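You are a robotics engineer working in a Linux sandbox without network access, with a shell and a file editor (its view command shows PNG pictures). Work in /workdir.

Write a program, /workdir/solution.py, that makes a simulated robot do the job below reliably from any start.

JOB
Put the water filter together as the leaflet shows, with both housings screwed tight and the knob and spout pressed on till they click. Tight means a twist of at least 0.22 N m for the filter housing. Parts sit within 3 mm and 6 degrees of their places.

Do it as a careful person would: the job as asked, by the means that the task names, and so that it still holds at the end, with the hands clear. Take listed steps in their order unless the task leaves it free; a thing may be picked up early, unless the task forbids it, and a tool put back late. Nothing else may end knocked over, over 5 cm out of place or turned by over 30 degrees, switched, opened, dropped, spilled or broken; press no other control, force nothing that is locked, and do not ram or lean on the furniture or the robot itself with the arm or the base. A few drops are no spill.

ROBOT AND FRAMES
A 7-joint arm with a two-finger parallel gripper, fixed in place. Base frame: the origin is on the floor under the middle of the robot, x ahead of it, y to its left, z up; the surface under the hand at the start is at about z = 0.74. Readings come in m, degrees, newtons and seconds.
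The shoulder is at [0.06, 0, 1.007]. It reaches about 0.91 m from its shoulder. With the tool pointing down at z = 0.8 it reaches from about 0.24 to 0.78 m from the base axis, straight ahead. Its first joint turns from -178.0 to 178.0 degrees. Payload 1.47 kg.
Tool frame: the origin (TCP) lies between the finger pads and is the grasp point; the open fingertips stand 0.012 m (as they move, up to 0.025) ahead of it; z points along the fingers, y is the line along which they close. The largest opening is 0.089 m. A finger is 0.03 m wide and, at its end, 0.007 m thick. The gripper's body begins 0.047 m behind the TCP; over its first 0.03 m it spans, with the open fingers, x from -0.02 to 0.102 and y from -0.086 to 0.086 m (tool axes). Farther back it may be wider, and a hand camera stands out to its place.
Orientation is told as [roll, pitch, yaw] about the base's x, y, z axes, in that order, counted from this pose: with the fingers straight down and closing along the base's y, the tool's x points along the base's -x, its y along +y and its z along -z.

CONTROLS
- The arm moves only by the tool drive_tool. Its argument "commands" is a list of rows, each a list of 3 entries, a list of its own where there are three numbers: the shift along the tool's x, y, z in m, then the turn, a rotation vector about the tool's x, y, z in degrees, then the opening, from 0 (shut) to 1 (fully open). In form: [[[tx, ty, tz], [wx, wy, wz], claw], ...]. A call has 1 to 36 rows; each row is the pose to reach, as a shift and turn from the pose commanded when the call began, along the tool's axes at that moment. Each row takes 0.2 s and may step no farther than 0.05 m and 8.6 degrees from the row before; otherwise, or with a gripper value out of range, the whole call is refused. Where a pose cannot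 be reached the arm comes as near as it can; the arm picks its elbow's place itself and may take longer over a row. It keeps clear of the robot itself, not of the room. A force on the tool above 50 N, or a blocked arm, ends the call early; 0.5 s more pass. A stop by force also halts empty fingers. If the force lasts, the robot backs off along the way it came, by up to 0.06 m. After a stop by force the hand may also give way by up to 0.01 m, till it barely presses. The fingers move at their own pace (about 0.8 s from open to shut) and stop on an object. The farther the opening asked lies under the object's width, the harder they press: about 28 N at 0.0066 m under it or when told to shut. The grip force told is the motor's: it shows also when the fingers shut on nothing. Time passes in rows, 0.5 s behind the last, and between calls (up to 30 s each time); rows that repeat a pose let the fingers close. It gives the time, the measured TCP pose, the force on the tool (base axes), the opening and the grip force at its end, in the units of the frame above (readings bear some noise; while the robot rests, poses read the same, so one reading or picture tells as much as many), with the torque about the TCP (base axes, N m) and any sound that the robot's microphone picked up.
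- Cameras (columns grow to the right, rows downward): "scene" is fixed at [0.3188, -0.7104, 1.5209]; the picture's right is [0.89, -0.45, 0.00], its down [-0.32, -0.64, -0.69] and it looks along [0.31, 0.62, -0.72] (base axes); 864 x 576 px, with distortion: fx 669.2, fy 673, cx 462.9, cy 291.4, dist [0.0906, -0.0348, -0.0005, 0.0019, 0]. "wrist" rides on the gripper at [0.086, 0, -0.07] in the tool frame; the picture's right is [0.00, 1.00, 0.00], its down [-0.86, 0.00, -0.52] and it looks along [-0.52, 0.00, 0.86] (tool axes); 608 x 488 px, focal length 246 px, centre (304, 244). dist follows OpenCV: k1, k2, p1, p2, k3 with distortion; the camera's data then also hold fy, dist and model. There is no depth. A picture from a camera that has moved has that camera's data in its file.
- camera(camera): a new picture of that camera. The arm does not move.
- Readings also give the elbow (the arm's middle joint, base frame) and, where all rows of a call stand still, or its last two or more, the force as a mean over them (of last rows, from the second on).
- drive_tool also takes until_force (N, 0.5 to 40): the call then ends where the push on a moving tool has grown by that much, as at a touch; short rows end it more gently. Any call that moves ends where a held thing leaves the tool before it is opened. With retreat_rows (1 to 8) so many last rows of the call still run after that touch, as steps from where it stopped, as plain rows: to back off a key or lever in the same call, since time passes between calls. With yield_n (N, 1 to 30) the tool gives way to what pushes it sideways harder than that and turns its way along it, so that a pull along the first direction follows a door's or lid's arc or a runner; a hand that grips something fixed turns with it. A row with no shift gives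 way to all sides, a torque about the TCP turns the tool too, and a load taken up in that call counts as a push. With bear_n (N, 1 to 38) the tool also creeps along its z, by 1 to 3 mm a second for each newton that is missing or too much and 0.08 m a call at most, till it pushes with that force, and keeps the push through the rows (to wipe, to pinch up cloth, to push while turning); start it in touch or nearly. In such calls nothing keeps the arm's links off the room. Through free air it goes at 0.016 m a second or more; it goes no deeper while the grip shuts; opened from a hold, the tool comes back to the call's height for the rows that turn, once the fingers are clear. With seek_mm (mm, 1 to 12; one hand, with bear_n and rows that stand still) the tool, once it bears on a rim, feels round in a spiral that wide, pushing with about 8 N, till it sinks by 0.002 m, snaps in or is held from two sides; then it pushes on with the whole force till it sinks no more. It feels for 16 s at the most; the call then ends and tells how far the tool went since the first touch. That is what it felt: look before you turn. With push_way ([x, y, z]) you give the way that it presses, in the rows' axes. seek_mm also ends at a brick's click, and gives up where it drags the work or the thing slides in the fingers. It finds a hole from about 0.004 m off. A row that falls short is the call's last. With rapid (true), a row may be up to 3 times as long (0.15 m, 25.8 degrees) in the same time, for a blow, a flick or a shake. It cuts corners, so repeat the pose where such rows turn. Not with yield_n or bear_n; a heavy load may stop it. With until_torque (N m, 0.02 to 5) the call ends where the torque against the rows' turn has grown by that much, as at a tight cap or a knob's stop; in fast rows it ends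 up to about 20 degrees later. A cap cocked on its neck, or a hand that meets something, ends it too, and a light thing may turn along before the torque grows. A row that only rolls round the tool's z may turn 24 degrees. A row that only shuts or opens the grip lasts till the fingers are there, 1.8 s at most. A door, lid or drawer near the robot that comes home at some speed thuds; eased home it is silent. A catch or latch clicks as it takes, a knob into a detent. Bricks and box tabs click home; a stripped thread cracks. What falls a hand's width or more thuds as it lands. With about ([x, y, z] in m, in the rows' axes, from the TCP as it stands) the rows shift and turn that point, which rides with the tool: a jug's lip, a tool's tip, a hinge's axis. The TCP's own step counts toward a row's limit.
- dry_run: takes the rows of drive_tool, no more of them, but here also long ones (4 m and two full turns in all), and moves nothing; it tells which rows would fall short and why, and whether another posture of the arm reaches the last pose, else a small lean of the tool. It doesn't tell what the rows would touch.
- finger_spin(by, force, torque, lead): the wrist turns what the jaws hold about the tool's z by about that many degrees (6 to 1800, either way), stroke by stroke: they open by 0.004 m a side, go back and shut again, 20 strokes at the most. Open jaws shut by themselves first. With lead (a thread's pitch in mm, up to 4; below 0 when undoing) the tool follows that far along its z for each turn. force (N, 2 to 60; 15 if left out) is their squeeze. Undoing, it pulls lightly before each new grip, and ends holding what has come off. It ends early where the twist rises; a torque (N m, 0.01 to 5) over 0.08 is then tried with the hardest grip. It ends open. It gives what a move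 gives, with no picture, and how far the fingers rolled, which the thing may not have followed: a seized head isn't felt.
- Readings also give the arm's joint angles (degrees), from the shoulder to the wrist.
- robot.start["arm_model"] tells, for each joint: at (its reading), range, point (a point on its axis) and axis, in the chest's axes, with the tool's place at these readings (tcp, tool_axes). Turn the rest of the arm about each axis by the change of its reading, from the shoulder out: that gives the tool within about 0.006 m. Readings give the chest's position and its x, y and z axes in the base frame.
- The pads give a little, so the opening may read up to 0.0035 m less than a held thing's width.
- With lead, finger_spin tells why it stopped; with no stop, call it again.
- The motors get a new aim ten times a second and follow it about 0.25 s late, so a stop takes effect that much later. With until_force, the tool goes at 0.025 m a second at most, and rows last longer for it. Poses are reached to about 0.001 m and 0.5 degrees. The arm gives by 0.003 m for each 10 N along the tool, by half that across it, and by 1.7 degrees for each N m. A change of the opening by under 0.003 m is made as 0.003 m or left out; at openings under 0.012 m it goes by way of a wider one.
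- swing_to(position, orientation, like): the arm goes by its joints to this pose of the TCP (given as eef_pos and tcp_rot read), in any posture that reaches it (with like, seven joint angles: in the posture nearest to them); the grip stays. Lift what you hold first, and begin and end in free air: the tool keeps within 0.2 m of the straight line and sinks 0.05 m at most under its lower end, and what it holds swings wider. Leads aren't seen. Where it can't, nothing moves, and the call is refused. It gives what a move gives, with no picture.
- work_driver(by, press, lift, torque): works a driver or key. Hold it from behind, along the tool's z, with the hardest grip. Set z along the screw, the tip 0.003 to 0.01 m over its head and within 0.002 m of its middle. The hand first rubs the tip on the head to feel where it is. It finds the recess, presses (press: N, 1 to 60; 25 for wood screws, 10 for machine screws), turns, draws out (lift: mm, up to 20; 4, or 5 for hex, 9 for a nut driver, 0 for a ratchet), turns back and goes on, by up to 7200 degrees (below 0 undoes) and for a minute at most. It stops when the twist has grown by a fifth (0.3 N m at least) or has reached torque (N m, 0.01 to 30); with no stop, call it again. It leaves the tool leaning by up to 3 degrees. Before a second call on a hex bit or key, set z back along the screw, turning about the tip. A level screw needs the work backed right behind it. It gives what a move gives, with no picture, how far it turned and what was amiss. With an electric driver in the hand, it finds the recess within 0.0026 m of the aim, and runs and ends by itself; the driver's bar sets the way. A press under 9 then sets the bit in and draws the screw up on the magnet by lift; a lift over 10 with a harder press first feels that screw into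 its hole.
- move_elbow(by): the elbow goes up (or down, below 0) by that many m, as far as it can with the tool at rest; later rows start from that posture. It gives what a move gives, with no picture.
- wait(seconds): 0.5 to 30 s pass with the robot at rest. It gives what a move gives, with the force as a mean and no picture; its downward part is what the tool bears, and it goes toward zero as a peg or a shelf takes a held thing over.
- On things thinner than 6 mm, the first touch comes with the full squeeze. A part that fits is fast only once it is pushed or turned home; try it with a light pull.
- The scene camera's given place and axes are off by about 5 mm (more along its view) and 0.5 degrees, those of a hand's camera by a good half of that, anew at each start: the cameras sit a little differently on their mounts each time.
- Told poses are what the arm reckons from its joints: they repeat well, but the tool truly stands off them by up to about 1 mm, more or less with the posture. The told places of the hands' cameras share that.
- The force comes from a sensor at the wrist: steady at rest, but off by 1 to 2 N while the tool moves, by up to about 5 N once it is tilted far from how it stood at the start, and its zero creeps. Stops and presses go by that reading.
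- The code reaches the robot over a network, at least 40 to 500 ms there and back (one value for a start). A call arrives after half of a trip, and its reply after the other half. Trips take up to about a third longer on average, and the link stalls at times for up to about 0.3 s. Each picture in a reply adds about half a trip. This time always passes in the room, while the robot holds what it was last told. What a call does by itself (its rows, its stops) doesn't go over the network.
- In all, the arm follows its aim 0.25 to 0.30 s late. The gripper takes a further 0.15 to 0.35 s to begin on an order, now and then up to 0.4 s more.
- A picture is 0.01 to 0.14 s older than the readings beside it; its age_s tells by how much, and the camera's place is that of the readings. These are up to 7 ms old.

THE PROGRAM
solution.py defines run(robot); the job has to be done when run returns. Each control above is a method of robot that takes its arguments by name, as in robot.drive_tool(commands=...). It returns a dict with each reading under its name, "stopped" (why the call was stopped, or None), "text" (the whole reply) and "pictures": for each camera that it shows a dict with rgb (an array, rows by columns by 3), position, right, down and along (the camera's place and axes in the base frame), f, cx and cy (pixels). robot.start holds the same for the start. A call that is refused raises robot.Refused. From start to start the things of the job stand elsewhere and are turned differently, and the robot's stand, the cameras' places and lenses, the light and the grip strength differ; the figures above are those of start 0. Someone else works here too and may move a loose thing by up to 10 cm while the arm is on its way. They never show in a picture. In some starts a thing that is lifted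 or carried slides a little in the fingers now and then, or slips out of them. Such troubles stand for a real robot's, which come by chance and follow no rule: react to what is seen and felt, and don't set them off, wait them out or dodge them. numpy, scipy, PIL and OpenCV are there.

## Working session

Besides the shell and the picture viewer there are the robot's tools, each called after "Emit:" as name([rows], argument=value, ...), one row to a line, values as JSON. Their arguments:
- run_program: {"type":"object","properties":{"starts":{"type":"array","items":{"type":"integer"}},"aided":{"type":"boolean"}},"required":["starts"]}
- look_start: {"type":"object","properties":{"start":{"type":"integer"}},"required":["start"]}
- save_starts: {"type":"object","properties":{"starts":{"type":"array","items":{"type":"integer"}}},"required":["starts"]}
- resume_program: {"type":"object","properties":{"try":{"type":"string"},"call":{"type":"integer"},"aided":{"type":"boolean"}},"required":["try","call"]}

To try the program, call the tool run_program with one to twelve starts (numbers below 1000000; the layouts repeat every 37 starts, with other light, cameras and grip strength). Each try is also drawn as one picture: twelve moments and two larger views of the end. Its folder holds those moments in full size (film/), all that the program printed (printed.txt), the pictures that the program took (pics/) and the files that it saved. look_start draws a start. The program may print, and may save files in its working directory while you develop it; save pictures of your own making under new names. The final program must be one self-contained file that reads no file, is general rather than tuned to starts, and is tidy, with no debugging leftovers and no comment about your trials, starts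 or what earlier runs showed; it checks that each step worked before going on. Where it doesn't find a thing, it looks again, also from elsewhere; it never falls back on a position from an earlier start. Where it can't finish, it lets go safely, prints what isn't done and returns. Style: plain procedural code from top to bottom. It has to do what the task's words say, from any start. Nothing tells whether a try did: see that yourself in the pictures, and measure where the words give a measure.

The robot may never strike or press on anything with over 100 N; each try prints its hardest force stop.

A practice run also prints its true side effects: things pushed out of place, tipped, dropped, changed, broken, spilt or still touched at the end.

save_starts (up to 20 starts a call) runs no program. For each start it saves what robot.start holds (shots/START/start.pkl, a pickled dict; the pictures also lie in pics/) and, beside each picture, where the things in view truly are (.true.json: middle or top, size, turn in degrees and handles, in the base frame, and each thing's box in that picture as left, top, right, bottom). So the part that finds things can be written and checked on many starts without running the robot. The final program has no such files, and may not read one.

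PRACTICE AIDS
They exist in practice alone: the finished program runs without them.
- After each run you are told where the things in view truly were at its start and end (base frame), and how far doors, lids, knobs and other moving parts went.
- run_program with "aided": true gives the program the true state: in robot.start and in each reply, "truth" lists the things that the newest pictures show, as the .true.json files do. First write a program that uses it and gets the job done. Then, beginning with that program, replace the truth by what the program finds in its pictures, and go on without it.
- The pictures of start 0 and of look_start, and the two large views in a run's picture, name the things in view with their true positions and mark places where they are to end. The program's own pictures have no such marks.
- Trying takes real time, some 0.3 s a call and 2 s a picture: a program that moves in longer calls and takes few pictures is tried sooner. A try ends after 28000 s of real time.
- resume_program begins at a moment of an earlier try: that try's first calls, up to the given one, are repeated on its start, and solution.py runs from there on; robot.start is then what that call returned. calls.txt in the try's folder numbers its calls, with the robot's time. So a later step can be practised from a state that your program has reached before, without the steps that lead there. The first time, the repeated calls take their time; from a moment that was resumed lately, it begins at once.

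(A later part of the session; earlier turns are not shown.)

```bash
cd /workdir && cat dev/src/e_*.py
```

```text
# ---------------------------------------------------------------- moving

class Setback(Exception):
    """A step did not go as planned and has to be begun anew."""


def note(reply):
    STATE["reading"] = reply
    STATE["fast"] |= any(sound in str(reply.get("heard")) for sound in ("snap", "click"))
    return reply


def tool_now():
    reading = STATE["reading"]
    axes = Rotation.from_euler("xyz", reading["tcp_rot"], degrees=True).as_matrix() @ TOOL_DOWN
    return frame(axes, reading["eef_pos"])


def joints_now():
    return np.radians(STATE["reading"]["joint angles"])


def opening_now():
    return max(STATE["reading"]["width"], 0.0)


def load():
    """The spheres of the hand and of what it holds, in the tool's frame."""
    spheres = hand_balls(opening_now())
    if STATE["held"]:
        name, in_hand = STATE["held"]
        part = BALLS[KIND[name]]
        spheres = np.vstack([spheres, np.c_[carry(in_hand, part[:, :3]), part[:, 3]]])
    return spheres


def awkwardness(tools):
    """A cost for tool poses, infinite where they are out of reach."""
    tilt = angle_between(tools[..., :3, 2], -UP)
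    outward = unit((tools[..., :3, 3] - SHOULDER) * [1, 1, 0])
    spare = spare_reach(tools)
    cost = 0.4 * (tilt / 60) ** 2 + 0.6 * ramp(tilt, 65, 95) + 1.5 * tools[..., 2, 1] ** 2
    cost += 0.5 * ramp(-spare, -0.04, 0) + 1.5 * ramp(spare, 0.33, 0.45)
    cost += 0.5 * np.maximum(-tools[..., 2, 0], 0) + 0.8 * np.maximum(-(tools[..., :3, 2] * outward).sum(-1), 0)
    cost += 0.05 * (1 - (tools[..., :3, 0] * outward).sum(-1)) ** 2
    return np.where((spare > 0.004) & (spare < 0.47) & (tilt < 95), cost, np.inf)


def arm_gap(joints, solids):
    """The least gap between the arm's links and the solids or the table."""
    elbow, wrist, tool = arm_chain(joints)
    points = [elbow + (wrist - elbow) * share for share in np.linspace(0, 1, 6)]
    points = np.stack(points + [carry(tool, [0, 0, -0.22]), carry(tool, [0, 0, -0.27])], -2)
    radii = [0.1, 0.085, 0.075, 0.07, 0.07, 0.072, 0.048, 0.048]
    return (np.minimum(distance(solids, points, 0.15), points[..., 2] - STATE["table"]) - radii).min(-1)


def posture_for(poses, solids):
    """Joint angles for the first of a chain of tool poses, from which the others can be reached in turn."""
    if any(np.less(gap_between(poses[0], barred), (25, 16)).all() for barred in STATE["barred"]):
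        return None
    options = [postures(pose) for pose in poses]
    options = [q[arm_gap(q, solids) > 0.012] if len(q) else q for q in options]
    if not all(len(q) for q in options):
        return None
    first = current = options[0]
    strain = first[:, 2] ** 2 + 0.3 * first[:, 4] ** 2 + 0.02 * ((first - joints_now()) ** 2).sum(1)
    strain += 3 * ramp(np.abs(first[:, 6]), 2.4, 3.0)
    for following in options[1:]:
        apart = np.abs(current[:, None] - following).max(-1) + 0.2 * norm(current[:, None] - following, axis=-1)
        strain += np.where(apart.min(1) < 0.7, apart.min(1) ** 2, np.inf)
        current = following[apart.argmin(1)]
    return first[np.argmin(strain)] if strain.min() < 5 else None


def route_is_clear(route, spheres, solids):
    """Whether a route through joint angles keeps its distance and height, which may be small only near its ends."""
    path = np.vstack([np.linspace(a, b, int(np.abs(b - a).max() / 0.02) + 2) for a, b in zip(route, route[1:])])
    tools = arm_chain(path)[2]
    gaps = np.minimum(clearance(spheres, tools, solids), arm_gap(path, solids) + 0.01)
    run = np.r_[0, np.cumsum(norm(np.diff(carry(tools, np.eye(3) * 0.1), axis=0), axis=-1).max(1))]
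    heights = (carry(tools, spheres[:, :3])[..., 2] - spheres[:, 3]).min(1) - STATE["table"]
    for value, slope, leeway, enough in ((gaps, 0.12, 0.003, 0.028), (heights, 0.35, 0.02, 0.11)):
        needed = np.minimum(value[0] + slope * run, value[-1] + slope * (run[-1] - run)) - leeway
        if (value < np.minimum(needed, enough)).any():
            return False
    return True


def swing(robot, joints, halvings=3):
    """Takes the arm to joint angles, in two halves where it refuses to go at once."""
    tool = arm_chain(joints)[2]
    angles = Rotation.from_matrix(tool[:3, :3] @ TOOL_DOWN).as_euler("xyz", degrees=True)
    try:
        reply = note(robot.swing_to(position=tool[:3, 3].tolist(), orientation=angles.tolist(),
                                    like=np.degrees(joints).tolist()))
    except robot.Refused as refusal:
        if not halvings:
            raise Setback(str(refusal)) from refusal
        swing(robot, (joints_now() + joints) / 2, halvings - 1)
        return swing(robot, joints, halvings - 1)
    STATE["aim"] = tool_now() if reply["stopped"] else tool
    if reply["stopped"]:
        raise Setback(reply["stopped"])


def ways_out(joints, spheres, solids):
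    """Routes from a posture into free air, the shortest first.

    The arm rears back or lifts the hand, and may go on to an easy posture high over the table.
    """
    tool, rear = arm_chain(joints)[2], np.radians([0, -1, 0, 0, 0, 0, 0])
    easy = np.radians([heading(tool[:3, 3] - SHOULDER), -25, 0, 115, 0, 55, np.degrees(joints[6]) / 2])
    routes = [[joints, joints + degrees * rear] for degrees in (6, 14, 26)]
    for lift in (0.08, 0.17):
        options = postures(shift(z=lift) @ tool)
        if len(options):
            lifted = options[np.argmin(norm(options - joints, axis=1))]
            routes += [[joints, lifted], [joints, lifted, lifted + 25 * rear]]
    routes = [[joints]] + [route for route in routes
                           if route[-1][1] > JOINT_RANGE[1, 0] and route_is_clear(route, spheres, solids)]
    return routes + [route + [easy] for route in routes if route_is_clear(route + [easy], spheres, solids)][:1]


def low_routes(start, goal):
    """Routes that keep the held part low and well within reach, the lowest first."""
    name, in_hand = STATE["held"]
    point = carry(in_hand, MIDDLE[KIND[name]])
    ends = carry(arm_chain(np.array([start, goal]))[2], point) - SHOULDER * [1, 1, 0]
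    ends = np.c_[heading(ends), norm(ends[:, :2], axis=1), ends[:, 2]]
    shares = np.r_[0, np.linspace(0, 1, 17), 1]
    azimuth, reach, height = (ends[0] + shares[:, None] * (ends[1] - ends[0])).T
    reach -= ramp(-np.abs(shares - 0.5), -0.5, -0.3) * np.maximum(reach - 0.55, 0)
    for level in STATE["table"] + np.arange(0.12, 0.33, 0.025):
        height[1:-1] = np.maximum(height[1:-1], level)
        wanted = carry(turn(Z, azimuth) @ shift(reach, 0, height), np.zeros(3)) + SHOULDER * [1, 1, 0]
        route = start + shares[:, None] * (goal - start)
        for _ in range(10):
            places = carry(arm_chain(route)[2], point)
            slopes = (carry(arm_chain(route[:, None] + 1e-6 * np.eye(7))[2], point) - places[:, None]) / 1e-6
            pull = np.linalg.solve(slopes.transpose(0, 2, 1) @ slopes + 0.01 * np.eye(3), (wanted - places)[..., None])
            route[1:-1] = np.clip(route + (slopes @ pull)[..., 0], *JOINT_RANGE.T)[1:-1]
        yield list(route)


def find_route(goal):
    """A way through free air to the joint angles goal, or None."""
    spheres, solids, start = load(), obstacles(), joints_now()
    far = gap_between(*arm_chain(np.array([start, goal]))[2])[0] > 50
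    for route in [*(low_routes(start, goal) if STATE["held"] and far else []), [start, goal]]:
        if route_is_clear(route, spheres, solids):
            return route
    outs, ins = ways_out(start, spheres, solids), ways_out(goal, spheres, solids)
    for first, last in sorted(np.ndindex(len(outs), len(ins)), key=sum)[1:]:
        route = outs[first] + ins[last][::-1]
        if route_is_clear(route, spheres, solids):
            return route
    return None


def travel(robot, goal):
    """Takes the arm to joint angles through free air; a held part is carried slowly, in short swings."""
    route, STATE["goal"] = find_route(goal), arm_chain(goal)[2]
    if route is None:
        raise Setback("no free way for the arm")
    for a, b in zip(route, route[1:]):
        pieces = np.abs((b - a) * [1, 1.3, 1, 1.3, 1, 1, 0.4]).max() / 1.2
        if STATE["held"]:
            pieces = np.divide(gap_between(*arm_chain(np.array([a, b]))[2]), (35, 15)).max()
        for joints in np.linspace(a, b, int(pieces) + 2)[1:]:
            swing(robot, joints)


def drive(robot, poses, **options):
    """Moves the tool through poses, one a row."""
    start = STATE["aim"]
    steps = [inv(start) @ pose for pose in poses]
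    rows = [[step[:3, 3].tolist(), Rotation.from_matrix(step[:3, :3]).as_rotvec(degrees=True).tolist(), STATE["claw"]]
            for step in steps]
    reply = note(robot.drive_tool(commands=rows, **options))
    STATE["aim"] = poses[-1]
    if reply["stopped"] or any(key.startswith("out of reach") for key in reply):
        way = poses[-1][:3, 3] - start[:3, 3]
        share = (tool_now()[:3, 3] - start[:3, 3]) @ way / (way @ way + 1e-12)
        STATE["aim"] = frame(poses[-1][:3, :3], start[:3, 3] + share * way)
        if "until_force" not in options or not reply["stopped"] or "changed by" not in reply["stopped"]:
            STATE["aim"] = tool_now()
            raise Setback(reply["stopped"] or "out of reach")
    return reply


def move(robot, goal, stride=0.02, dwell=0, **options):
    """Moves the tool straight to goal and lets it settle there for dwell rows."""
    start = STATE["aim"]
    step = difference(goal, start, start[:3, 3])
    count = int(np.clip(np.ceil(max(norm(step[:3]) / stride, np.degrees(norm(step[3:])) / 6)), 1, 36 - dwell))
    shares = np.r_[np.arange(1, count + 1) / count, [1] * dwell]
    return drive(robot, nudge(shares[:, None] * step, start[:3, 3]) @ start, **options)


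def feel(robot, goal, force=4.0, stride=0.002, dwell=0):
    """Moves gently towards goal; tells whether the tool met something on the way."""
    return bool(move(robot, goal, stride, dwell, until_force=force)["stopped"])


def jaws(robot, opening):
    STATE["claw"] = min(opening / FULL_OPENING, 1.0)
    return note(robot.drive_tool(commands=[[[0, 0, 0], [0, 0, 0], STATE["claw"]]]))["width"]


def push(robot, force, point, idle):
    """One step towards bearing on point with a force, allowing for the way the arm gives.

    force is what the tool is to feel, and idle is the reading from before the touch.
    """
    reading, tool = STATE["reading"], tool_now()
    felt = np.r_[reading.get("mean force", reading["force"]), reading["moment"]] - idle
    step = compliance(joints_now()) @ (felt - np.r_[force, np.cross(point - tool[:3, 3], force)])
    return move(robot, nudge(step, STATE["aim"][:3, 3]) @ STATE["aim"], 0.003, dwell=2)


def rest(robot):
    """Lets the arm come to rest in free air; gives the force and torque that it reads there."""
    reading = note(robot.wait(seconds=0.5))
    STATE["aim"] = tool_now()
    return np.r_[reading["force"], reading["moment"]]


# ---------------------------------------------------------------- looking

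def look(robot, scale=1.0):
    rest(robot)
    return make_view(robot.camera(camera="wrist")["pictures"]["wrist"], tool_now(), opening_now(), scale)


def camera_at(target, away, azimuth, tilt, roll):
    """Tool poses from which the camera has target a little above the middle of its picture."""
    camera = (shift(*target) @ turn(Z, azimuth) @ turn(Y, tilt) @ shift(z=away)
              @ turn(Z, roll - azimuth - 90) @ turn(X, 180 - 12))
    return camera @ inv(STATE["camera"])


def overview(robot, azimuths, outward=0.565):
    """Pictures from high above the table."""
    views = []
    for azimuth in sorted(azimuths, reverse=bool(heading(tool_now()[:3, 3]) > np.mean(azimuths))):
        spot = carry(shift(*SHOULDER[:2], STATE["table"]) @ turn(Z, azimuth), [outward, 0, 0])
        joints = posture_for([camera_at(spot, 0.52, azimuth + 180, 12, azimuth)], obstacles())
        if joints is not None and find_route(joints):
            travel(robot, joints)
            views.append(look(robot))
    return views


def close_views(robot, name, target, away, count, slant=22, varied=False):
    """Pictures of a thing, aimed at target, from different sides and from places where little is in the way.

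    slant is the angle off the vertical that is liked best. With varied, the camera is rolled differently for each.
    """
    solids, facing = obstacles(), heading(target - SHOULDER)
    rolls = np.arange(-150, 151, 30) if varied else np.arange(-60, 61, 30)
    azimuth, tilt, roll, far = (grid.ravel() for grid in np.meshgrid(
        np.arange(0, 360, 30) + facing + RANDOM.uniform(-15, 15), [8, 22, 36, 50], rolls, [1, 1.3, 1.7]))
    tools = np.array([camera_at(target, away * f, a, t, facing + r) for a, t, r, f in zip(azimuth, tilt, roll, far)])
    usable = (spare_reach(tools) > 0.01) & (clearance(load(), tools, solids) > 0.025)
    tools, tilt, roll, far = tools[usable], tilt[usable], roll[usable], far[usable]
    eyes = (tools @ STATE["camera"])[:, :3, 3]
    cost = 1.2 * (far - 1) + ((tilt - slant) / 45) ** 2 + (0 if varied else 0.2 * (roll / 60) ** 2)
    cost += 0.5 * awkwardness(tools)
    cost -= (1 if varied else 3) * share_shown(name, tools, opening_now())
    views = []
    for _ in range(60):
        if len(views) == count or not np.isfinite(cost).any():
            break
        best = np.argmin(cost + 0.5 * norm(tools[:, :3, 3] - tool_now()[:3, 3], axis=1))
        joints = posture_for([tools[best]], solids)
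        cost[best] = np.inf
        if joints is not None and find_route(joints):
            travel(robot, joints)
            views.append(look(robot))
            cost += (1.0 if varied else 2.5) * ramp(-angle_between(eyes - target, eyes[best] - target), -50, 0) ** 1.5
            cost += varied * 1.2 * ramp(-np.abs(wrap(roll - roll[best])), -100, 0)
    return views
```

```bash
cd /workdir && cat dev/src/f_*.py dev/src/g_*.py
```

```text
# ---------------------------------------------------------------- keeping track of the things

TWINS = ("ring", "housing")
SWEEPS = [((-48, -16, 16, 48), 0.565), ((-64, -32, 0, 32, 64), 0.64), ((-57, -22, 22, 57), 0.535)]


def overlaps(name, pose):
    """Whether a thing at this pose would be inside another one."""
    solids = [solid for solid in obstacles(name, *STATE["lost"]) if solid["colour"] not in (None, "metal")]
    return (distance(solids, carry(pose, BALLS[KIND[name]][:, :3])) < -0.004).mean() > 0.15


def locate(name, views, around=(0.45, 0.0), radius=1.1, hints=()):
    """Searches the pictures for a thing and notes its pose; tells whether it was found.

    A thing that is not found counts as lost, but its last pose is still avoided.
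    """
    kind = KIND[name]
    found = [(pose, score) for pose, score in search(name, views, around, radius) if not overlaps(name, pose)]
    votes = [evidence(name, view) for view in views]
    best, noted = 0.0, middle_of(name) if name in THINGS else np.zeros(3)
    likely = [pose for pose, score in found[:3] if score > max(0.15, found[0][1] - 0.25)]
    for index, guess in enumerate([*hints, *likely]):
        pose, met = measure(name, views, guess)
        score = agreement(name, views, votes, pose)[0]
        if kind == "spout":
            sure = met > 0.35 and (met + score > 0.45 or index < len(hints))
        else:
            sure = met > 0.35 and met + score > 0.45 or met > 0.2 and score > 0.3
        merit = met + 0.5 * score + 0.4 * (kind in TWINS and norm(carry(pose, MIDDLE[kind]) - noted) < 0.04)
        if sure and merit > best and not overlaps(name, pose):
            THINGS[name], best = pose, merit
    STATE["lost"] = STATE["lost"] - {name} if best else STATE["lost"] | {name}
    return best > 0


def keep_track(views, *but):
    """Corrects the poses of the loose things that the pictures show, and notices those that are gone."""
    for name in [name for name in THINGS if name not in {"base", *but} | STATE["fitted"] | STATE["lost"]]:
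        showing = [view for view in views if share_shown(name, view["tool"][None], view["opening"])[0] > 0.7]
        if showing:
            score, shown = agreement(name, showing, [evidence(name, view, 1) for view in showing], THINGS[name])
            pose, met = measure(name, showing, THINGS[name])
            if shown > 0.4 and score + met < 0.25:
                locate(name, views, middle_of(name), 0.15)
            elif len(showing) > 1 and met > 0.55:
                THINGS[name] = pose


def missing():
    held = STATE["held"][:1] if STATE["held"] else ()
    return [name for name in KIND if name in STATE["lost"] or name not in THINGS and name not in held]


def find_missing(robot, wanted):
    """Looks over the whole table for all that has gone missing, and from elsewhere too for the wanted thing."""
    for azimuths, outward in SWEEPS:
        if wanted in missing() or set(missing()) - STATE["sought"]:
            views = overview(robot, np.add(azimuths, RANDOM.uniform(-6, 6)), outward)
            keep_track(views)
            for name in missing():
                locate(name, views)
        STATE["sought"] = set(missing())
    if wanted not in THINGS:
        raise Setback(f"the {wanted} is nowhere to be seen")


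def settle_knob(views):
    """Notes the knob with its foot at the end that has the hole; tells whether the pictures show which that is."""
    ways, vote = [THINGS["knob"], THINGS["knob"] @ end_over_end("knob")], 0.0
    spokes = rotation(Z, np.arange(12) * np.pi / 6) @ [1, 0, 0]
    for view in views:
        for sign, pose in zip((1, -1), ways):
            facing = unit(pose[:3, 3] - (view["tool"] @ STATE["camera"])[:3, 3]) @ pose[:3, 2]
            middle, rim = (sample(view["image"][..., 1], project(view, carry(pose, spokes * np.array(radii)[:, None])))
                           for radii in ([0.001, 0.003] * 6, [0.009] * 12))
            if facing > 0.25:
                vote += sign * facing * np.sign(0.6 * np.percentile(rim, 25) - middle.min())
    THINGS["knob"] = ways[int(vote < 0)]
    return abs(vote) > 0.3


def inspect(robot, name, hints=()):
    """Measures a thing from close by, and searches for it where it is not at its noted place."""
    jaws(robot, FULL_OPENING)
    for attempt in range(4):
        if attempt != 1 or name not in THINGS:
            find_missing(robot, name)
        expected = middle_of(name)
        away = (0.13 + 0.8 * SIZE[KIND[name]]) * (1.5 if name in STATE["lost"] else 1)
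        views = close_views(robot, name, expected, away, 2 + (attempt > 0), slant=36 if attempt else 22)
        found = views and locate(name, views, expected, 0.15, [THINGS[name], *hints])
        keep_track(views, name)
        if found and norm(middle_of(name) - expected) < 0.04 and (name != "knob" or settle_knob(views)):
            return
    raise Setback(f"the {name} could not be measured")


def calibrate(robot):
    """Measures the base from many sides, which also gives how the camera sits and how high the table is."""
    views, results = [], []
    for along_base, away in ((0.04, 0.17), (-0.07, 0.15)):
        views += close_views(robot, "base", carry(THINGS["base"], (0, along_base, 0.03)), away, 4, varied=True)
    for flip in (0, 180):
        STATE["camera"] = CAMERA_MOUNT
        pose, met = fit("base", views, THINGS["base"] @ turn(Z, flip), (15, 15, 5, 0.05, 0.05, 5), calibrate=True,
                        windows=(24, 16, 10, 6, 4, 3, 2, 2, 2))
        results.append((met, pose, STATE["camera"]))
    met, THINGS["base"], STATE["camera"] = max(results, key=lambda result: result[0])
    if met < 0.5:
        STATE["camera"] = CAMERA_MOUNT
        raise Setback("the base could not be measured")
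    STATE["table"] = THINGS["base"][2, 3]
    return views


def survey(robot, azimuths, outward):
    """Finds the table, the base and everything around it."""
    THINGS.clear()
    STATE["lost"] = set()
    views = overview(robot, azimuths, outward)
    STATE["top"] = find_table(views)
    for name in KIND:
        for pose, score in search(name, views)[:1]:
            if score > 0.1:
                THINGS[name] = pose
    if "base" not in THINGS:
        raise Setback("the base is nowhere to be seen")
    close = calibrate(robot)
    for name in KIND:
        if name != "base" and not locate(name, views):
            locate(name, views + close)
    keep_track(views + close)


# ---------------------------------------------------------------- choosing grips

GRIP_ZONES = {"white cartridge": [(19, 0, 95)], "black cartridge": [(19, 0, 95)], "knob": [(15, 0, 21.5)],
              "housing": [(28, 0, 112), (16.2, 115, 134)], "spout": [(14, 16, 50), (4.3, 52, 127)]}
PAD_POINTS = np.array([(0, 16), (0, 7), (9, 7), (-9, 7), (0, 3.5)]) * MM
STAND_OFF = 0.06


def grips_of(kind):
    """The ways to hold a part, in groups of (width, opening, tool poses in the part's frame, costs).

    A ring is pinched by its wall; other parts are held across their axis, with the tool leaning in any way.
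    """
    if kind == "ring":
        pinch = shift(0, 0.0224, fingertip(0.011) + 0.003) @ frame(TOOL_DOWN) @ turn(Z, [0, 180])
        return [(0.011, 0.022, pinch, np.zeros(2))]
    groups = []
    for radius, low, high in np.multiply(GRIP_ZONES[kind], MM):
        tip = fingertip(2 * radius)
        spin, height, lean, pad, flip = (grid.ravel() for grid in np.meshgrid(
            np.arange(0, 360, 15) if kind == "spout" else [0],
            np.linspace(low + 0.008 - 0.004 * (kind == "knob"), high - 0.006, int((high - low) / 0.016) + 2),
            np.arange(0, 181, 10), range(len(PAD_POINTS)), [0, 180]))
        aside, depth = PAD_POINTS[pad].T
        grips = (turn(Z, spin) @ shift(z=height) @ turn(Y, lean) @ frame(TOOL_DOWN)
                 @ shift(-aside, 0, depth - tip) @ turn(Z, flip))
        axis = carry(inv(grips), np.arange(low, high, MM)[:, None] * UP)
        contact = ((np.abs(axis[..., 0]) < 0.014) & (np.abs(axis[..., 2] - tip + 0.017) < 0.016)).sum(1)
        cost = ramp(-contact, -26, -8) ** 2 + 0.15 * (depth < 0.01) + 15 * np.abs(aside)
        cost += 40 * (height - (0.04 if kind == "spout" else MIDDLE[kind][2])) ** 2
        usable = (contact >= 9) & ((depth > 0.005) | (kind == "knob"))
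        groups += [(2 * radius, 2 * radius + margin, grips[usable], cost[usable] + extra)
                   for margin, extra in ((0.016, 0.0), (0.007, 0.8))]
    return groups


def look_alikes(kind):
    """The turns after which a part is just as it was."""
    spins = turn(Z, [0] if kind == "spout" else np.arange(0, 360, 10))
    if kind.endswith("cartridge"):
        return np.concatenate([spins, spins @ end_over_end(kind)])
    return spins


def rate(tools, width, opening, solids, rise):
    """The cost of gripping or letting go at each tool pose, which is reached from behind or from above."""
    shut = hand_balls(width)
    spheres = np.vstack([hand_balls(opening), shut[shut[:, 2] > fingertip(width) - 0.006]])
    spheres[:, 3] += 0.004 * (spheres[:, 3] > 0.012)
    cost = awkwardness(tools)
    gaps = np.where(np.isfinite(cost), 0.014, 0.0)
    stations = [(0, back) for back in np.linspace(0, STAND_OFF, 4)] + [(up, 0) for up in np.linspace(0, rise, 4)[1:]]
    for up, back in stations:
        alive = gaps > 0.0015
        if alive.any():
            poses = shift(z=up) @ tools[alive] @ shift(z=-back)
            gap = clearance(spheres, poses, solids, 0.014) * (spare_reach(poses) > 0.004)
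            gaps[alive] = np.minimum(gaps[alive], gap)
    return np.where(gaps > 0.0015, cost + 1.2 * ramp(-gaps, -0.014, 0) ** 3, np.inf)


def fits_round(kind, grips, width, opening):
    """Whether the hand can come to these grips and shut there without striking the part itself."""
    fine = np.ones(len(grips), bool)
    for gape, back, needed in ((width, 0, -0.001), (opening, 0, 0.002), (opening, 0.015, 0.002), (opening, 0.03, 0.002)):
        spheres = hand_balls(gape)
        points = carry(grips[fine] @ shift(z=-back), spheres[:, :3])
        fine[fine] = (distance(SHAPES[kind], points, 0.022) - spheres[:, 3]).min(-1) > needed
    return fine


def pinned(name):
    """The things that lie on a part, so that it cannot be lifted."""
    points = carry(shift(z=np.arange(0.004, 0.04, 0.003)), points_of(name))
    return [other for other in THINGS if other != name and KIND[other] not in LEVEL and other not in STATE["fitted"]
            and (distance(solids_of(other), points) - BALLS[KIND[name]][:, 3]).min() < -0.0018]


def best_places(aim, grips, width, opening, solids):
    """The cost of putting a part down at each of the aim's poses with each grip."""
    tools = aim["poses"][:, None] @ grips
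    return rate(tools, width, opening, solids, aim["rise"]) + aim["costs"][:, None]


def place_posture(aim, tool, solids):
    return posture_for([shift(z=aim["rise"]) @ tool, tool, tool @ shift(z=-STAND_OFF)], solids)


def plan_pick(name, aim, solids):
    """The best way to pick a part up so that it can be put down at the aim, or None."""
    kind = KIND[name]
    poses = THINGS[name] @ look_alikes(kind)
    options = []
    for width, opening, grips, costs in grips_of(kind):
        outlook = (awkwardness(aim["poses"][:, None] @ grips) + aim["costs"][:, None]).min(0)
        grips, costs, outlook = (values[np.isfinite(outlook)] for values in (grips, costs, outlook))
        picks = rate(poses[:, None] @ grips, width, opening, solids, 0.04) + costs
        usable = np.flatnonzero(np.isfinite(picks).any(0))
        usable = usable[fits_round(kind, grips[usable], width, opening)]
        for index in usable:
            options.append((picks[:, index].min() + outlook[index], width, opening, grips[index], picks[:, index]))
    best = dict(cost=np.inf)
    for least, width, opening, grip, picks in sorted(options, key=lambda option: option[0])[:400]:
        if least >= best["cost"]:
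            break
        places = best_places(aim, grip[None], width, opening, solids)[:, 0]
        goals = (i for i in np.argsort(places)[:6] if picks.min() + places[i] < best["cost"])
        goal = next((i for i in goals if place_posture(aim, aim["poses"][i] @ grip, solids) is not None), None)
        for index in np.argsort(picks)[:6 if goal is not None else 0]:
            tool = poses[index] @ grip
            if picks[index] + places[goal] < best["cost"]:
                joints = posture_for([tool @ shift(z=-STAND_OFF), tool, shift(z=0.04) @ tool], solids)
                if joints is not None and find_route(joints):
                    best = dict(cost=picks[index] + places[goal], width=width, opening=opening,
                                grip=grip, tool=tool, joints=joints)
    return best if "tool" in best else None


def first_plan(name, aims, *ignored):
    """The way to pick a part up for the first of the aims for which there is one, or None."""
    for aim in aims:
        plan = plan_pick(name, aim, obstacles(name, *ignored))
        if plan:
            return plan
    return None


def in_the_way(name, aims):
    """The loose parts without which a part could be gripped."""
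    gaps = {other: distance(solids_of(other), points_of(name), 0.15).min() for other in THINGS
            if other != name and KIND[other] not in LEVEL and other not in STATE["fitted"]}
    near = [other for other in sorted(gaps, key=gaps.get) if gaps[other] < 0.14][:4]
    return [other for other in near if first_plan(name, aims, other)] or near


def plan_place(aims):
    """The first of the aims where the held part can be put down, as (aim, pose of the part, joint angles)."""
    grip, solids = inv(STATE["held"][1]), obstacles()
    for aim in aims:
        costs = best_places(aim, grip[None], *STATE["grip"], solids)[:, 0]
        costs += 0.1 * norm(aim["poses"][:, :3, :3] @ grip[:3, :3] - tool_now()[:3, :3], axis=(1, 2))
        for index in np.argsort(costs)[:np.isfinite(costs).sum()]:
            joints = place_posture(aim, aim["poses"][index] @ grip, solids)
            if joints is not None and find_route(joints):
                return aim, aim["poses"][index], joints
    raise Setback("no place for the held part")


def spare_aims(name, near):
    """Aims on a free spot of the table, from which the part is easy to take anew: upright first, then lying."""
    kind = KIND[name]
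    reach, azimuth = (grid.ravel() for grid in np.meshgrid(np.arange(0.4, 0.63, 0.02), np.arange(-70, 71, 2.0)))
    spots = carry(shift(*SHOULDER[:2], STATE["table"]) @ turn(Z, azimuth) @ shift(reach), np.zeros(3))
    room = distance(obstacles(name), spots + 0.01 * UP, 0.2)
    cost = 3 * ramp(-room, -0.17, -0.03) + 4 * ramp(-on_table(spots), -0.14, -0.02) + norm(spots - near, axis=1)
    spot = spots[np.argmin(cost + 3 * np.abs(reach - 0.5))]
    aims = []
    for pose in rest_poses(kind)[:1 if kind == "spout" else 2]:
        upright = pose[2, 2] > 0.5
        sides = pose @ turn(Z, [0] if upright else [0, 180] if kind == "spout" else [90, 270])
        poses = (shift(*spot) @ turn(Z, np.arange(0, 360, 15))[:, None] @ sides).reshape(-1, 4, 4)
        costs = 0.5 + 0.5 * poses[:, :3, 2] @ unit((spot - SHOULDER) * [1, 1, 0])
        aims.append(dict(poses=shift(z=0.008) @ poses, costs=costs, sink=0.008, rise=0.035, leeway=np.inf))
    return aims
```

```bash
cd /workdir && cat dev/src/h_*.py dev/src/i_*.py
```

```text
# ---------------------------------------------------------------- picking up and putting down

HOVER = 0.04


def circles(*sizes):
    """Points spread round the origin, on circles given as (radius, count)."""
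    return [(radius * np.cos(angle), radius * np.sin(angle))
            for radius, count in sizes for angle in np.arange(count) * 2 * np.pi / count]


def still_holding():
    return opening_now() > max(STATE["grip"][0] - 0.005, 0.003)


def pick(robot, name, plan):
    """Takes a part with the planned grip, after a last look at it, and lifts it."""
    kind, noted = KIND[name], THINGS[name]
    jaws(robot, plan["opening"])
    travel(robot, plan["joints"])
    view = look(robot)
    pose, met = fit(name, [view], noted, (1, 1, 0.1, 0.1, 0.1, 0.5), windows=(5, 3, 2, 2))
    score, shown = agreement(name, [view], [evidence(name, view, 1)], pose)
    there = (met > 0.55 or met > 0.25 and score > 0.15) and gap_between(pose, noted, MIDDLE[kind])[0] < 3
    if shown > 0.3 and not there and norm(middle_of(name) - STATE["doubted"]) > 0.004:
        STATE["doubted"] = middle_of(name)
        raise Setback(f"the {name} is no longer where it was")
    tool = pose @ inv(noted) @ plan["tool"] if there and met > 0.4 else plan["tool"]
    move(robot, tool @ shift(z=0.005 - STAND_OFF))
    if feel(robot, tool, 5, 0.005, dwell=2):
        move(robot, STATE["aim"] @ shift(z=-0.002), dwell=1)
        if norm(tool_now()[:3, 3] - tool[:3, 3]) > 0.005:
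            raise Setback(f"the hand met something on its way to the {name}")
    elif kind == "ring":
        touched = feel(robot, tool @ shift(z=0.0055), 3, 0.0005, dwell=2)
        move(robot, STATE["aim"] @ shift(z=-0.0012 if touched else -0.003), dwell=1)
    in_hand = inv(tool_now()) @ tool @ inv(plan["grip"])
    STATE["grip"] = (plan["width"], plan["opening"])
    if abs(jaws(robot, 0) - plan["width"]) > 0.005:
        raise Setback(f"the fingers missed the {name}")
    STATE["held"] = (name, shift(z=in_hand[2, 3] - inv(plan["grip"])[2, 3]) @ inv(plan["grip"]))
    STATE["fast"] = False
    del THINGS[name]
    if feel(robot, shift(z=0.04) @ STATE["aim"], 12, 0.005):
        raise Setback(f"the {name} is caught")


def check_hold(robot):
    """Measures whether the held part has slid in the fingers, and notes how it sits there now."""
    name, in_hand = STATE["held"]
    view = look(robot, 0.5)
    if not still_holding():
        raise Setback(f"the {name} has left the fingers")
    tool = view["tool"]
    slack, margin = ((3, 1, 2, 4, 4, 3), 0) if KIND[name] == "ring" else ((4, 0.2, 4, 0.1, 0.1, 0.1), 0.08)
    best = fit(name, [view], tool @ in_hand, (0.3, 0.2, 0.3, 0.1, 0.1, 0.1), tool[:3, :3], windows=(2, 2))[1] + margin
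    for x, z in circles((0, 1), (0.006, 6)):
        pose, met = fit(name, [view], tool @ shift(x, 0, z) @ in_hand, slack, tool[:3, :3], windows=(4, 3, 2, 2))
        score = met - 0.008 * gap_between(pose, tool @ in_hand)[0]
        if score > max(best, 0.25):
            STATE["held"], best = (name, inv(tool) @ pose), score


def lower(robot, aim, tool):
    """Lowers the held part by feel, trying to each side where it rests on a rim; tells whether it went in."""
    bottom = shift(z=-aim["sink"]) @ tool
    move(robot, shift(z=aim["rise"] - 0.004) @ tool, 0.005, dwell=1)
    for x, y in circles((0, 1), (0.0013, 6), (0.0027, 10), (0.0042, 12)):
        height = STATE["aim"][2, 3] - bottom[2, 3]
        move(robot, shift(x, y, height) @ bottom)
        if height < 0.035 or not feel(robot, shift(x, y, 0.025) @ bottom, 4, 0.005):
            feel(robot, shift(x, y, -0.006) @ bottom, 4, 0.0015, dwell=2)
        if tool_now()[2, 3] - bottom[2, 3] < aim["leeway"]:
            return True
        move(robot, shift(z=0.004) @ STATE["aim"], dwell=1)
        rest(robot)
    move(robot, shift(z=aim["rise"]) @ tool, 0.01)
    return False


def let_go(robot, opening, back=STAND_OFF):
    """Opens the fingers and draws the hand back."""
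    if STATE["held"]:
        name, in_hand = STATE["held"]
        THINGS[name], STATE["held"] = tool_now() @ in_hand, None
    jaws(robot, opening)
    move(robot, STATE["aim"] @ shift(z=-back), 0.01)


def put_down(robot, aims):
    """Carries the held part to the first of the aims that its grip allows, and leaves it there."""
    name = STATE["held"][0]
    check_hold(robot)
    for _ in range(6):
        aim, pose, joints = plan_place(aims)
        travel(robot, joints)
        check_hold(robot)
        tool = pose @ inv(STATE["held"][1])
        if max(gap_between(shift(z=aim["rise"]) @ tool, tool_now())) < 4:
            if lower(robot, aim, tool):
                return let_go(robot, 0.016 if KIND[name] == "ring" else STATE["grip"][1])
            print(f"the {name} does not go in, and is taken anew")
            aims = aims[1:]
    raise Setback(f"the {name} does not stay put in the fingers")


def hover(robot, name, paths, opening):
    """Goes to just behind the start of the handiest of some paths of the tool at a part, and gives that path."""
    jaws(robot, opening)
    room = clearance(hand_balls(opening), paths, obstacles(name, "base")).min(1)
    costs = np.where(room > 0.003, awkwardness(paths).mean(1) + ramp(-room, -0.015, 0), np.inf)
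    for path in paths[np.argsort(costs)[:np.isfinite(costs).sum()]]:
        joints = posture_for([path[0] @ shift(z=-HOVER), *path[::4], path[-1]], obstacles())
        if joints is not None and find_route(joints):
            travel(robot, joints)
            rest(robot)
            return path
    raise Setback(f"no way to the {name}")


def press(robot, name, tools, point):
    """Presses on a point of a part with the shut fingertips, towards its foot, harder and harder till it clicks."""
    tool = hover(robot, name, tools[:, None], 0)[0]
    move(robot, shift(z=0.008) @ tool, 0.01, dwell=1)
    idle = rest(robot)
    if not feel(robot, shift(z=-0.008) @ tool, 3, 0.001, dwell=2):
        raise Setback(f"the fingertips missed the {name}")
    way = unit(point - THINGS[name][:3, 3])
    for force in (8, 12, 16, 20, 24, 28, 32, 36, 40, 43, 46, 47):
        if not STATE["fast"]:
            push(robot, force * way, point, idle)
    for force in (10, 2):
        push(robot, force * way, point, idle)
    move(robot, shift(z=HOVER) @ tool, 0.005)


def note_fall():
    """Notes that the held part has slipped out: it counts as lost, and as lying right below the hand."""
    name, in_hand = STATE["held"]
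    points = carry(tool_now() @ in_hand, BALLS[KIND[name]][:, :3])
    fall = (points[:, 2] - BALLS[KIND[name]][:, 3] - support(name, points)).min()
    THINGS[name], STATE["held"] = shift(z=-fall) @ tool_now() @ in_hand, None
    STATE["lost"].add(name)


def withdraw(robot):
    """After a setback: lets go of what is not safely held, and takes the hand into free air."""
    rest(robot)
    if STATE["held"] and not still_holding():
        note_fall()
    if not STATE["held"] and STATE["claw"] == 0:
        jaws(robot, opening_now() + 0.008)
    tool, spheres, solids = tool_now(), load(), obstacles()
    if clearance(spheres, tool, solids) < 0.02:
        inward = 0.03 * unit(SHOULDER - tool[:3, 3])
        ways = [shift(z=0.05) @ tool, tool @ shift(z=-0.05), shift(z=0.035) @ tool @ shift(z=-0.035),
                shift(*inward + 0.03 * UP) @ tool]
        room = [sum(clearance(spheres, tool + (way - tool) * share, solids) for share in (0.2, 0.5, 1))
                - (spare_reach(way) < 0) for way in ways]
        feel(robot, ways[np.argmax(room)], 15, 0.005)


# ---------------------------------------------------------------- the job

STEPS = [("outer ring", "ring", OUTER_BOSS, 0), ("inner ring", "ring", INNER_BOSS, 0),
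         ("white cartridge", "white cartridge", OUTER_BOSS, 14.5),
         ("black cartridge", "black cartridge", INNER_BOSS, 14.5),
         ("outer housing", "housing", OUTER_BOSS, 3.5), ("inner housing", "housing", INNER_BOSS, 3.5),
         ("knob", "knob", STEM, 0), ("spout", "spout", SPOUT_HOLE, -15.5)]
TIGHT = 0.3
CROWN = np.array([0.026, 0, 0.1555])
ACROSS_CROWN = shift(*CROWN) @ turn(Z, [0, 180]) @ frame(TOOL_DOWN)

# Per part: the height over its seat for which the grip is planned, how far it may sink from there,
# the height over that from which it is lowered, and how much too high it may come to rest.
APPROACH = dict(ring=(0.042, 0.0145, 0.015, 0.02), cartridge=(0.0, 0.0, 0.045, 0.012),
                housing=(0.009, 0.0, 0.125, 0.025), knob=(0.002, 0.0, 0.035, 0.007), spout=(0.002, 0.0, 0.04, 0.007))

# How far a part may be off its seat (aside and above in mm, lean in degrees): once put on, and in the end.
PUT_ON = dict(ring=(13, 15, 35), cartridge=(2.5, 2.5, 4), housing=(5, 14, 6), knob=(3, 7, 10), spout=(12, 7, 9))
HOME = (2.8, 2.8, 5)


def is_at(name, seat, limits):
    """Whether a part is within these limits of its seat."""
    middle = MIDDLE[KIND[name]] * UP
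    offset = (carry(THINGS[name], middle) - carry(seat, middle)) / MM
    lean = angle_between(THINGS[name][:3, 2], UP)
    return norm(offset[:2]) < limits[0] and -4 < offset[2] < limits[1] and lean < limits[2]


def seat_aim(name, seat):
    """The aim that brings a part to its seat, turned in any way that keeps it clear of the others."""
    kind = KIND[name]
    above, sink, rise, leeway = APPROACH[kind.split()[-1]]
    yaws = np.arange(-180, 180, 15)
    poses = shift(z=above) @ seat @ turn(Z, yaws)
    costs = np.zeros(len(yaws))
    if kind == "spout":
        room = clearance(BALLS[kind], poses, obstacles(name, "base"))
        costs = np.where(room > 0.008, 0.3 * np.abs(yaws) / 180, np.inf)
    return dict(poses=poses, costs=costs, rise=rise, sink=sink, leeway=leeway)


def from_above(point, ahead):
    """Upright tool poses, turned in all ways, that have point that far ahead of the TCP."""
    return shift(*point) @ turn(Z, np.arange(0, 360, 15)) @ frame(TOOL_DOWN) @ shift(z=-ahead)


def bring(robot, name, seat):
    """Takes a part one step nearer to its seat: onto it, or to where it can be gripped better."""
    aims = [seat_aim(name, seat)] + spare_aims(name, carry(THINGS["base"], (-0.2, 0, 0)))
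    if not STATE["held"]:
        if set_aside(robot, pinned(name)):
            return
        plan = first_plan(name, aims)
        if plan is None:
            if set_aside(robot, in_the_way(name, aims)):
                return
            raise Setback(f"no grip on the {name} can be found")
        pick(robot, name, plan)
    put_down(robot, aims)


def set_aside(robot, names):
    """Moves the first of some parts that can be gripped to a free spot; tells whether there was one."""
    for name in names:
        inspect(robot, name)
        aims = spare_aims(name, middle_of(name))
        plan = None if pinned(name) else first_plan(name, aims)
        if plan:
            pick(robot, name, plan)
            put_down(robot, aims)
            return True
    return False


def ease_down(robot, name, seat):
    """Presses a ring that hangs askew on its boss down with the fingertips, one on each side."""
    yaws = heading(THINGS[name][:3, 2]) + np.array([90, -90, 70, -70, 110, -110]) + RANDOM.uniform(-10, 10)
    tools = shift(*seat[:3, 3]) @ turn(Z, yaws) @ frame(TOOL_DOWN) @ shift(z=-fingertip(0.05) - 0.002)
    tool = hover(robot, name, tools[:, None], 0.05)[0]
    for opening in (0.043, 0.049):
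        move(robot, shift(z=0.024) @ tool, 0.01)
        jaws(robot, opening)
        feel(robot, tool, 6, 0.002, dwell=2)
    move(robot, shift(z=HOVER) @ tool, 0.01)


def screw(robot, name, seat):
    """Turns a housing by its top till the twist rises; one that got tight too early is loosened instead."""
    top = np.r_[seat[:2, 3], THINGS[name][2, 3] + 0.1355]
    tool = hover(robot, name, from_above(top, 0.0075)[:, None], 0.05)[0]
    if feel(robot, tool, 5, 0.004, dwell=2):
        raise Setback(f"the hand met something over the {name}")
    if STATE["fast"]:
        note(robot.finger_spin(by=-540, force=40, lead=-3))
        STATE["fast"] = False
    else:
        for _ in range(4):
            if not STATE["fast"]:
                reply = note(robot.finger_spin(by=540, force=15, torque=TIGHT, lead=3))
                STATE["fast"] = "torque asked for" in (reply["stopped"] or "")
    rest(robot)
    let_go(robot, 0.05, HOVER)


def spout_yaw(seat):
    """By how many degrees the hook has to turn back to the front, without passing the housings."""
    return (heading(THINGS["spout"][:3, 0]) - heading(seat[:3, 0]) + 76) % 360 - 76


def turn_spout(robot, name, seat):
    """Turns the spout by its hook till it points to the front."""
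    poses = seat @ turn(Z, np.linspace(spout_yaw(seat), 0, int(abs(spout_yaw(seat)) / 5) + 3))
    path = hover(robot, name, poses @ ACROSS_CROWN[:, None] @ shift(z=-0.009), 0.036)
    if feel(robot, path[0], 5, 0.004, dwell=2) or not 0.004 < jaws(robot, 0) < 0.014:
        raise Setback("the fingers missed the spout's hook")
    for part in np.array_split(path[1:], len(path) // 30 + 1):
        drive(robot, np.concatenate([part, part[-1:], part[-1:]]))
    THINGS[name] = seat
    let_go(robot, 0.03, HOVER)


def advance(robot, name, seat):
    """Looks at a part and does the next thing that it needs; tells whether it was already home and fast."""
    kind = KIND[name].split()[-1]
    inspect(robot, name, seat @ turn(Z, np.arange(0, 360, 15 if kind == "spout" else 360)))
    home = is_at(name, seat, HOME)
    if not is_at(name, seat, PUT_ON[kind]):
        bring(robot, name, seat)
    elif kind == "ring" and not home:
        ease_down(robot, name, seat)
    elif kind == "housing" and not (home and STATE["fast"]):
        screw(robot, name, seat)
    elif kind == "knob" and not STATE["fast"]:
        THINGS[name], top = seat, carry(seat, (0, 0, 0.023))
        press(robot, name, from_above(top, fingertip(0)), top)
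    elif kind == "spout" and abs(spout_yaw(seat)) > 3.5:
        turn_spout(robot, name, seat)
    elif kind == "spout" and not STATE["fast"]:
        THINGS[name] = seat
        press(robot, name, seat @ ACROSS_CROWN @ shift(z=-fingertip(0)), carry(seat, CROWN))
    else:
        return home
    return False


def remoteness(name, seat):
    """How far a part is from a seat; one that sits on the other boss, or has not been seen, is farthest."""
    if name not in THINGS:
        return np.inf
    apart = [norm((middle_of(name) - pose[:3, 3])[:2])
             for pose in (seat, seat_pose(OUTER_BOSS, 0), seat_pose(INNER_BOSS, 0))]
    return apart[0] + (min(apart) < 0.02 < apart[0])


def do_step(robot, kind, seat):
    """Brings a part of this kind to its seat and makes it fast; tells whether that worked."""
    names = [name for name in KIND if KIND[name] == kind and name not in STATE["fitted"]]
    STATE.update(fast=False, barred=[])
    for _ in range(16):
        name = min(names, key=lambda name: remoteness(name, seat))
        held = STATE["held"] and STATE["held"][0]
        try:
            if held in names:
                bring(robot, held, seat)
            elif held:
                put_down(robot, spare_aims(held, tool_now()[:3, 3]))
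            elif advance(robot, name, seat):
                THINGS[name] = seat
                STATE["fitted"].add(name)
                return True
        except (Setback, robot.Refused) as setback:
            recover(robot, setback)
    return False


def recover(robot, setback):
    """Reports a setback and takes the hand out of it; the place that led to it is avoided for a while."""
    print("trying again:", setback)
    STATE["barred"] = STATE["barred"][-2:] + [STATE["goal"]]
    for _ in range(2):
        try:
            return withdraw(robot)
        except (Setback, robot.Refused) as further:
            print("while drawing back:", further)


def get_bearings(robot):
    """Surveys the table, from other places where that fails; tells whether it worked."""
    for azimuths, outward in SWEEPS:
        try:
            survey(robot, azimuths, outward)
            return True
        except (Setback, robot.Refused) as setback:
            recover(robot, setback)
    return False


def stand_clear(robot):
    """Puts down what the hand may still hold, if need be right below it, and takes the hand up high."""
    for attempt in range(4):
        try:
            if STATE["held"] and attempt < 2:
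                put_down(robot, spare_aims(STATE["held"][0], tool_now()[:3, 3]))
            if STATE["held"]:
                feel(robot, shift(z=STATE["table"] - tool_now()[2, 3]) @ STATE["aim"], 4, 0.005)
                let_go(robot, STATE["grip"][1])
            if overview(robot, [heading(tool_now()[:3, 3]) * (1 - attempt / 3)], 0.5):
                return
        except (Setback, robot.Refused) as setback:
            recover(robot, setback)


def run(robot):
    note(robot.start)
    STATE["aim"] = tool_now()
    steps = list(STEPS)
    if get_bearings(robot):
        while steps and do_step(robot, steps[0][1], seat_pose(*steps[0][2:])):
            steps.pop(0)
    stand_clear(robot)
    print("not done: " + ", ".join(step[0] for step in steps) if steps else "the filter is put together")
```

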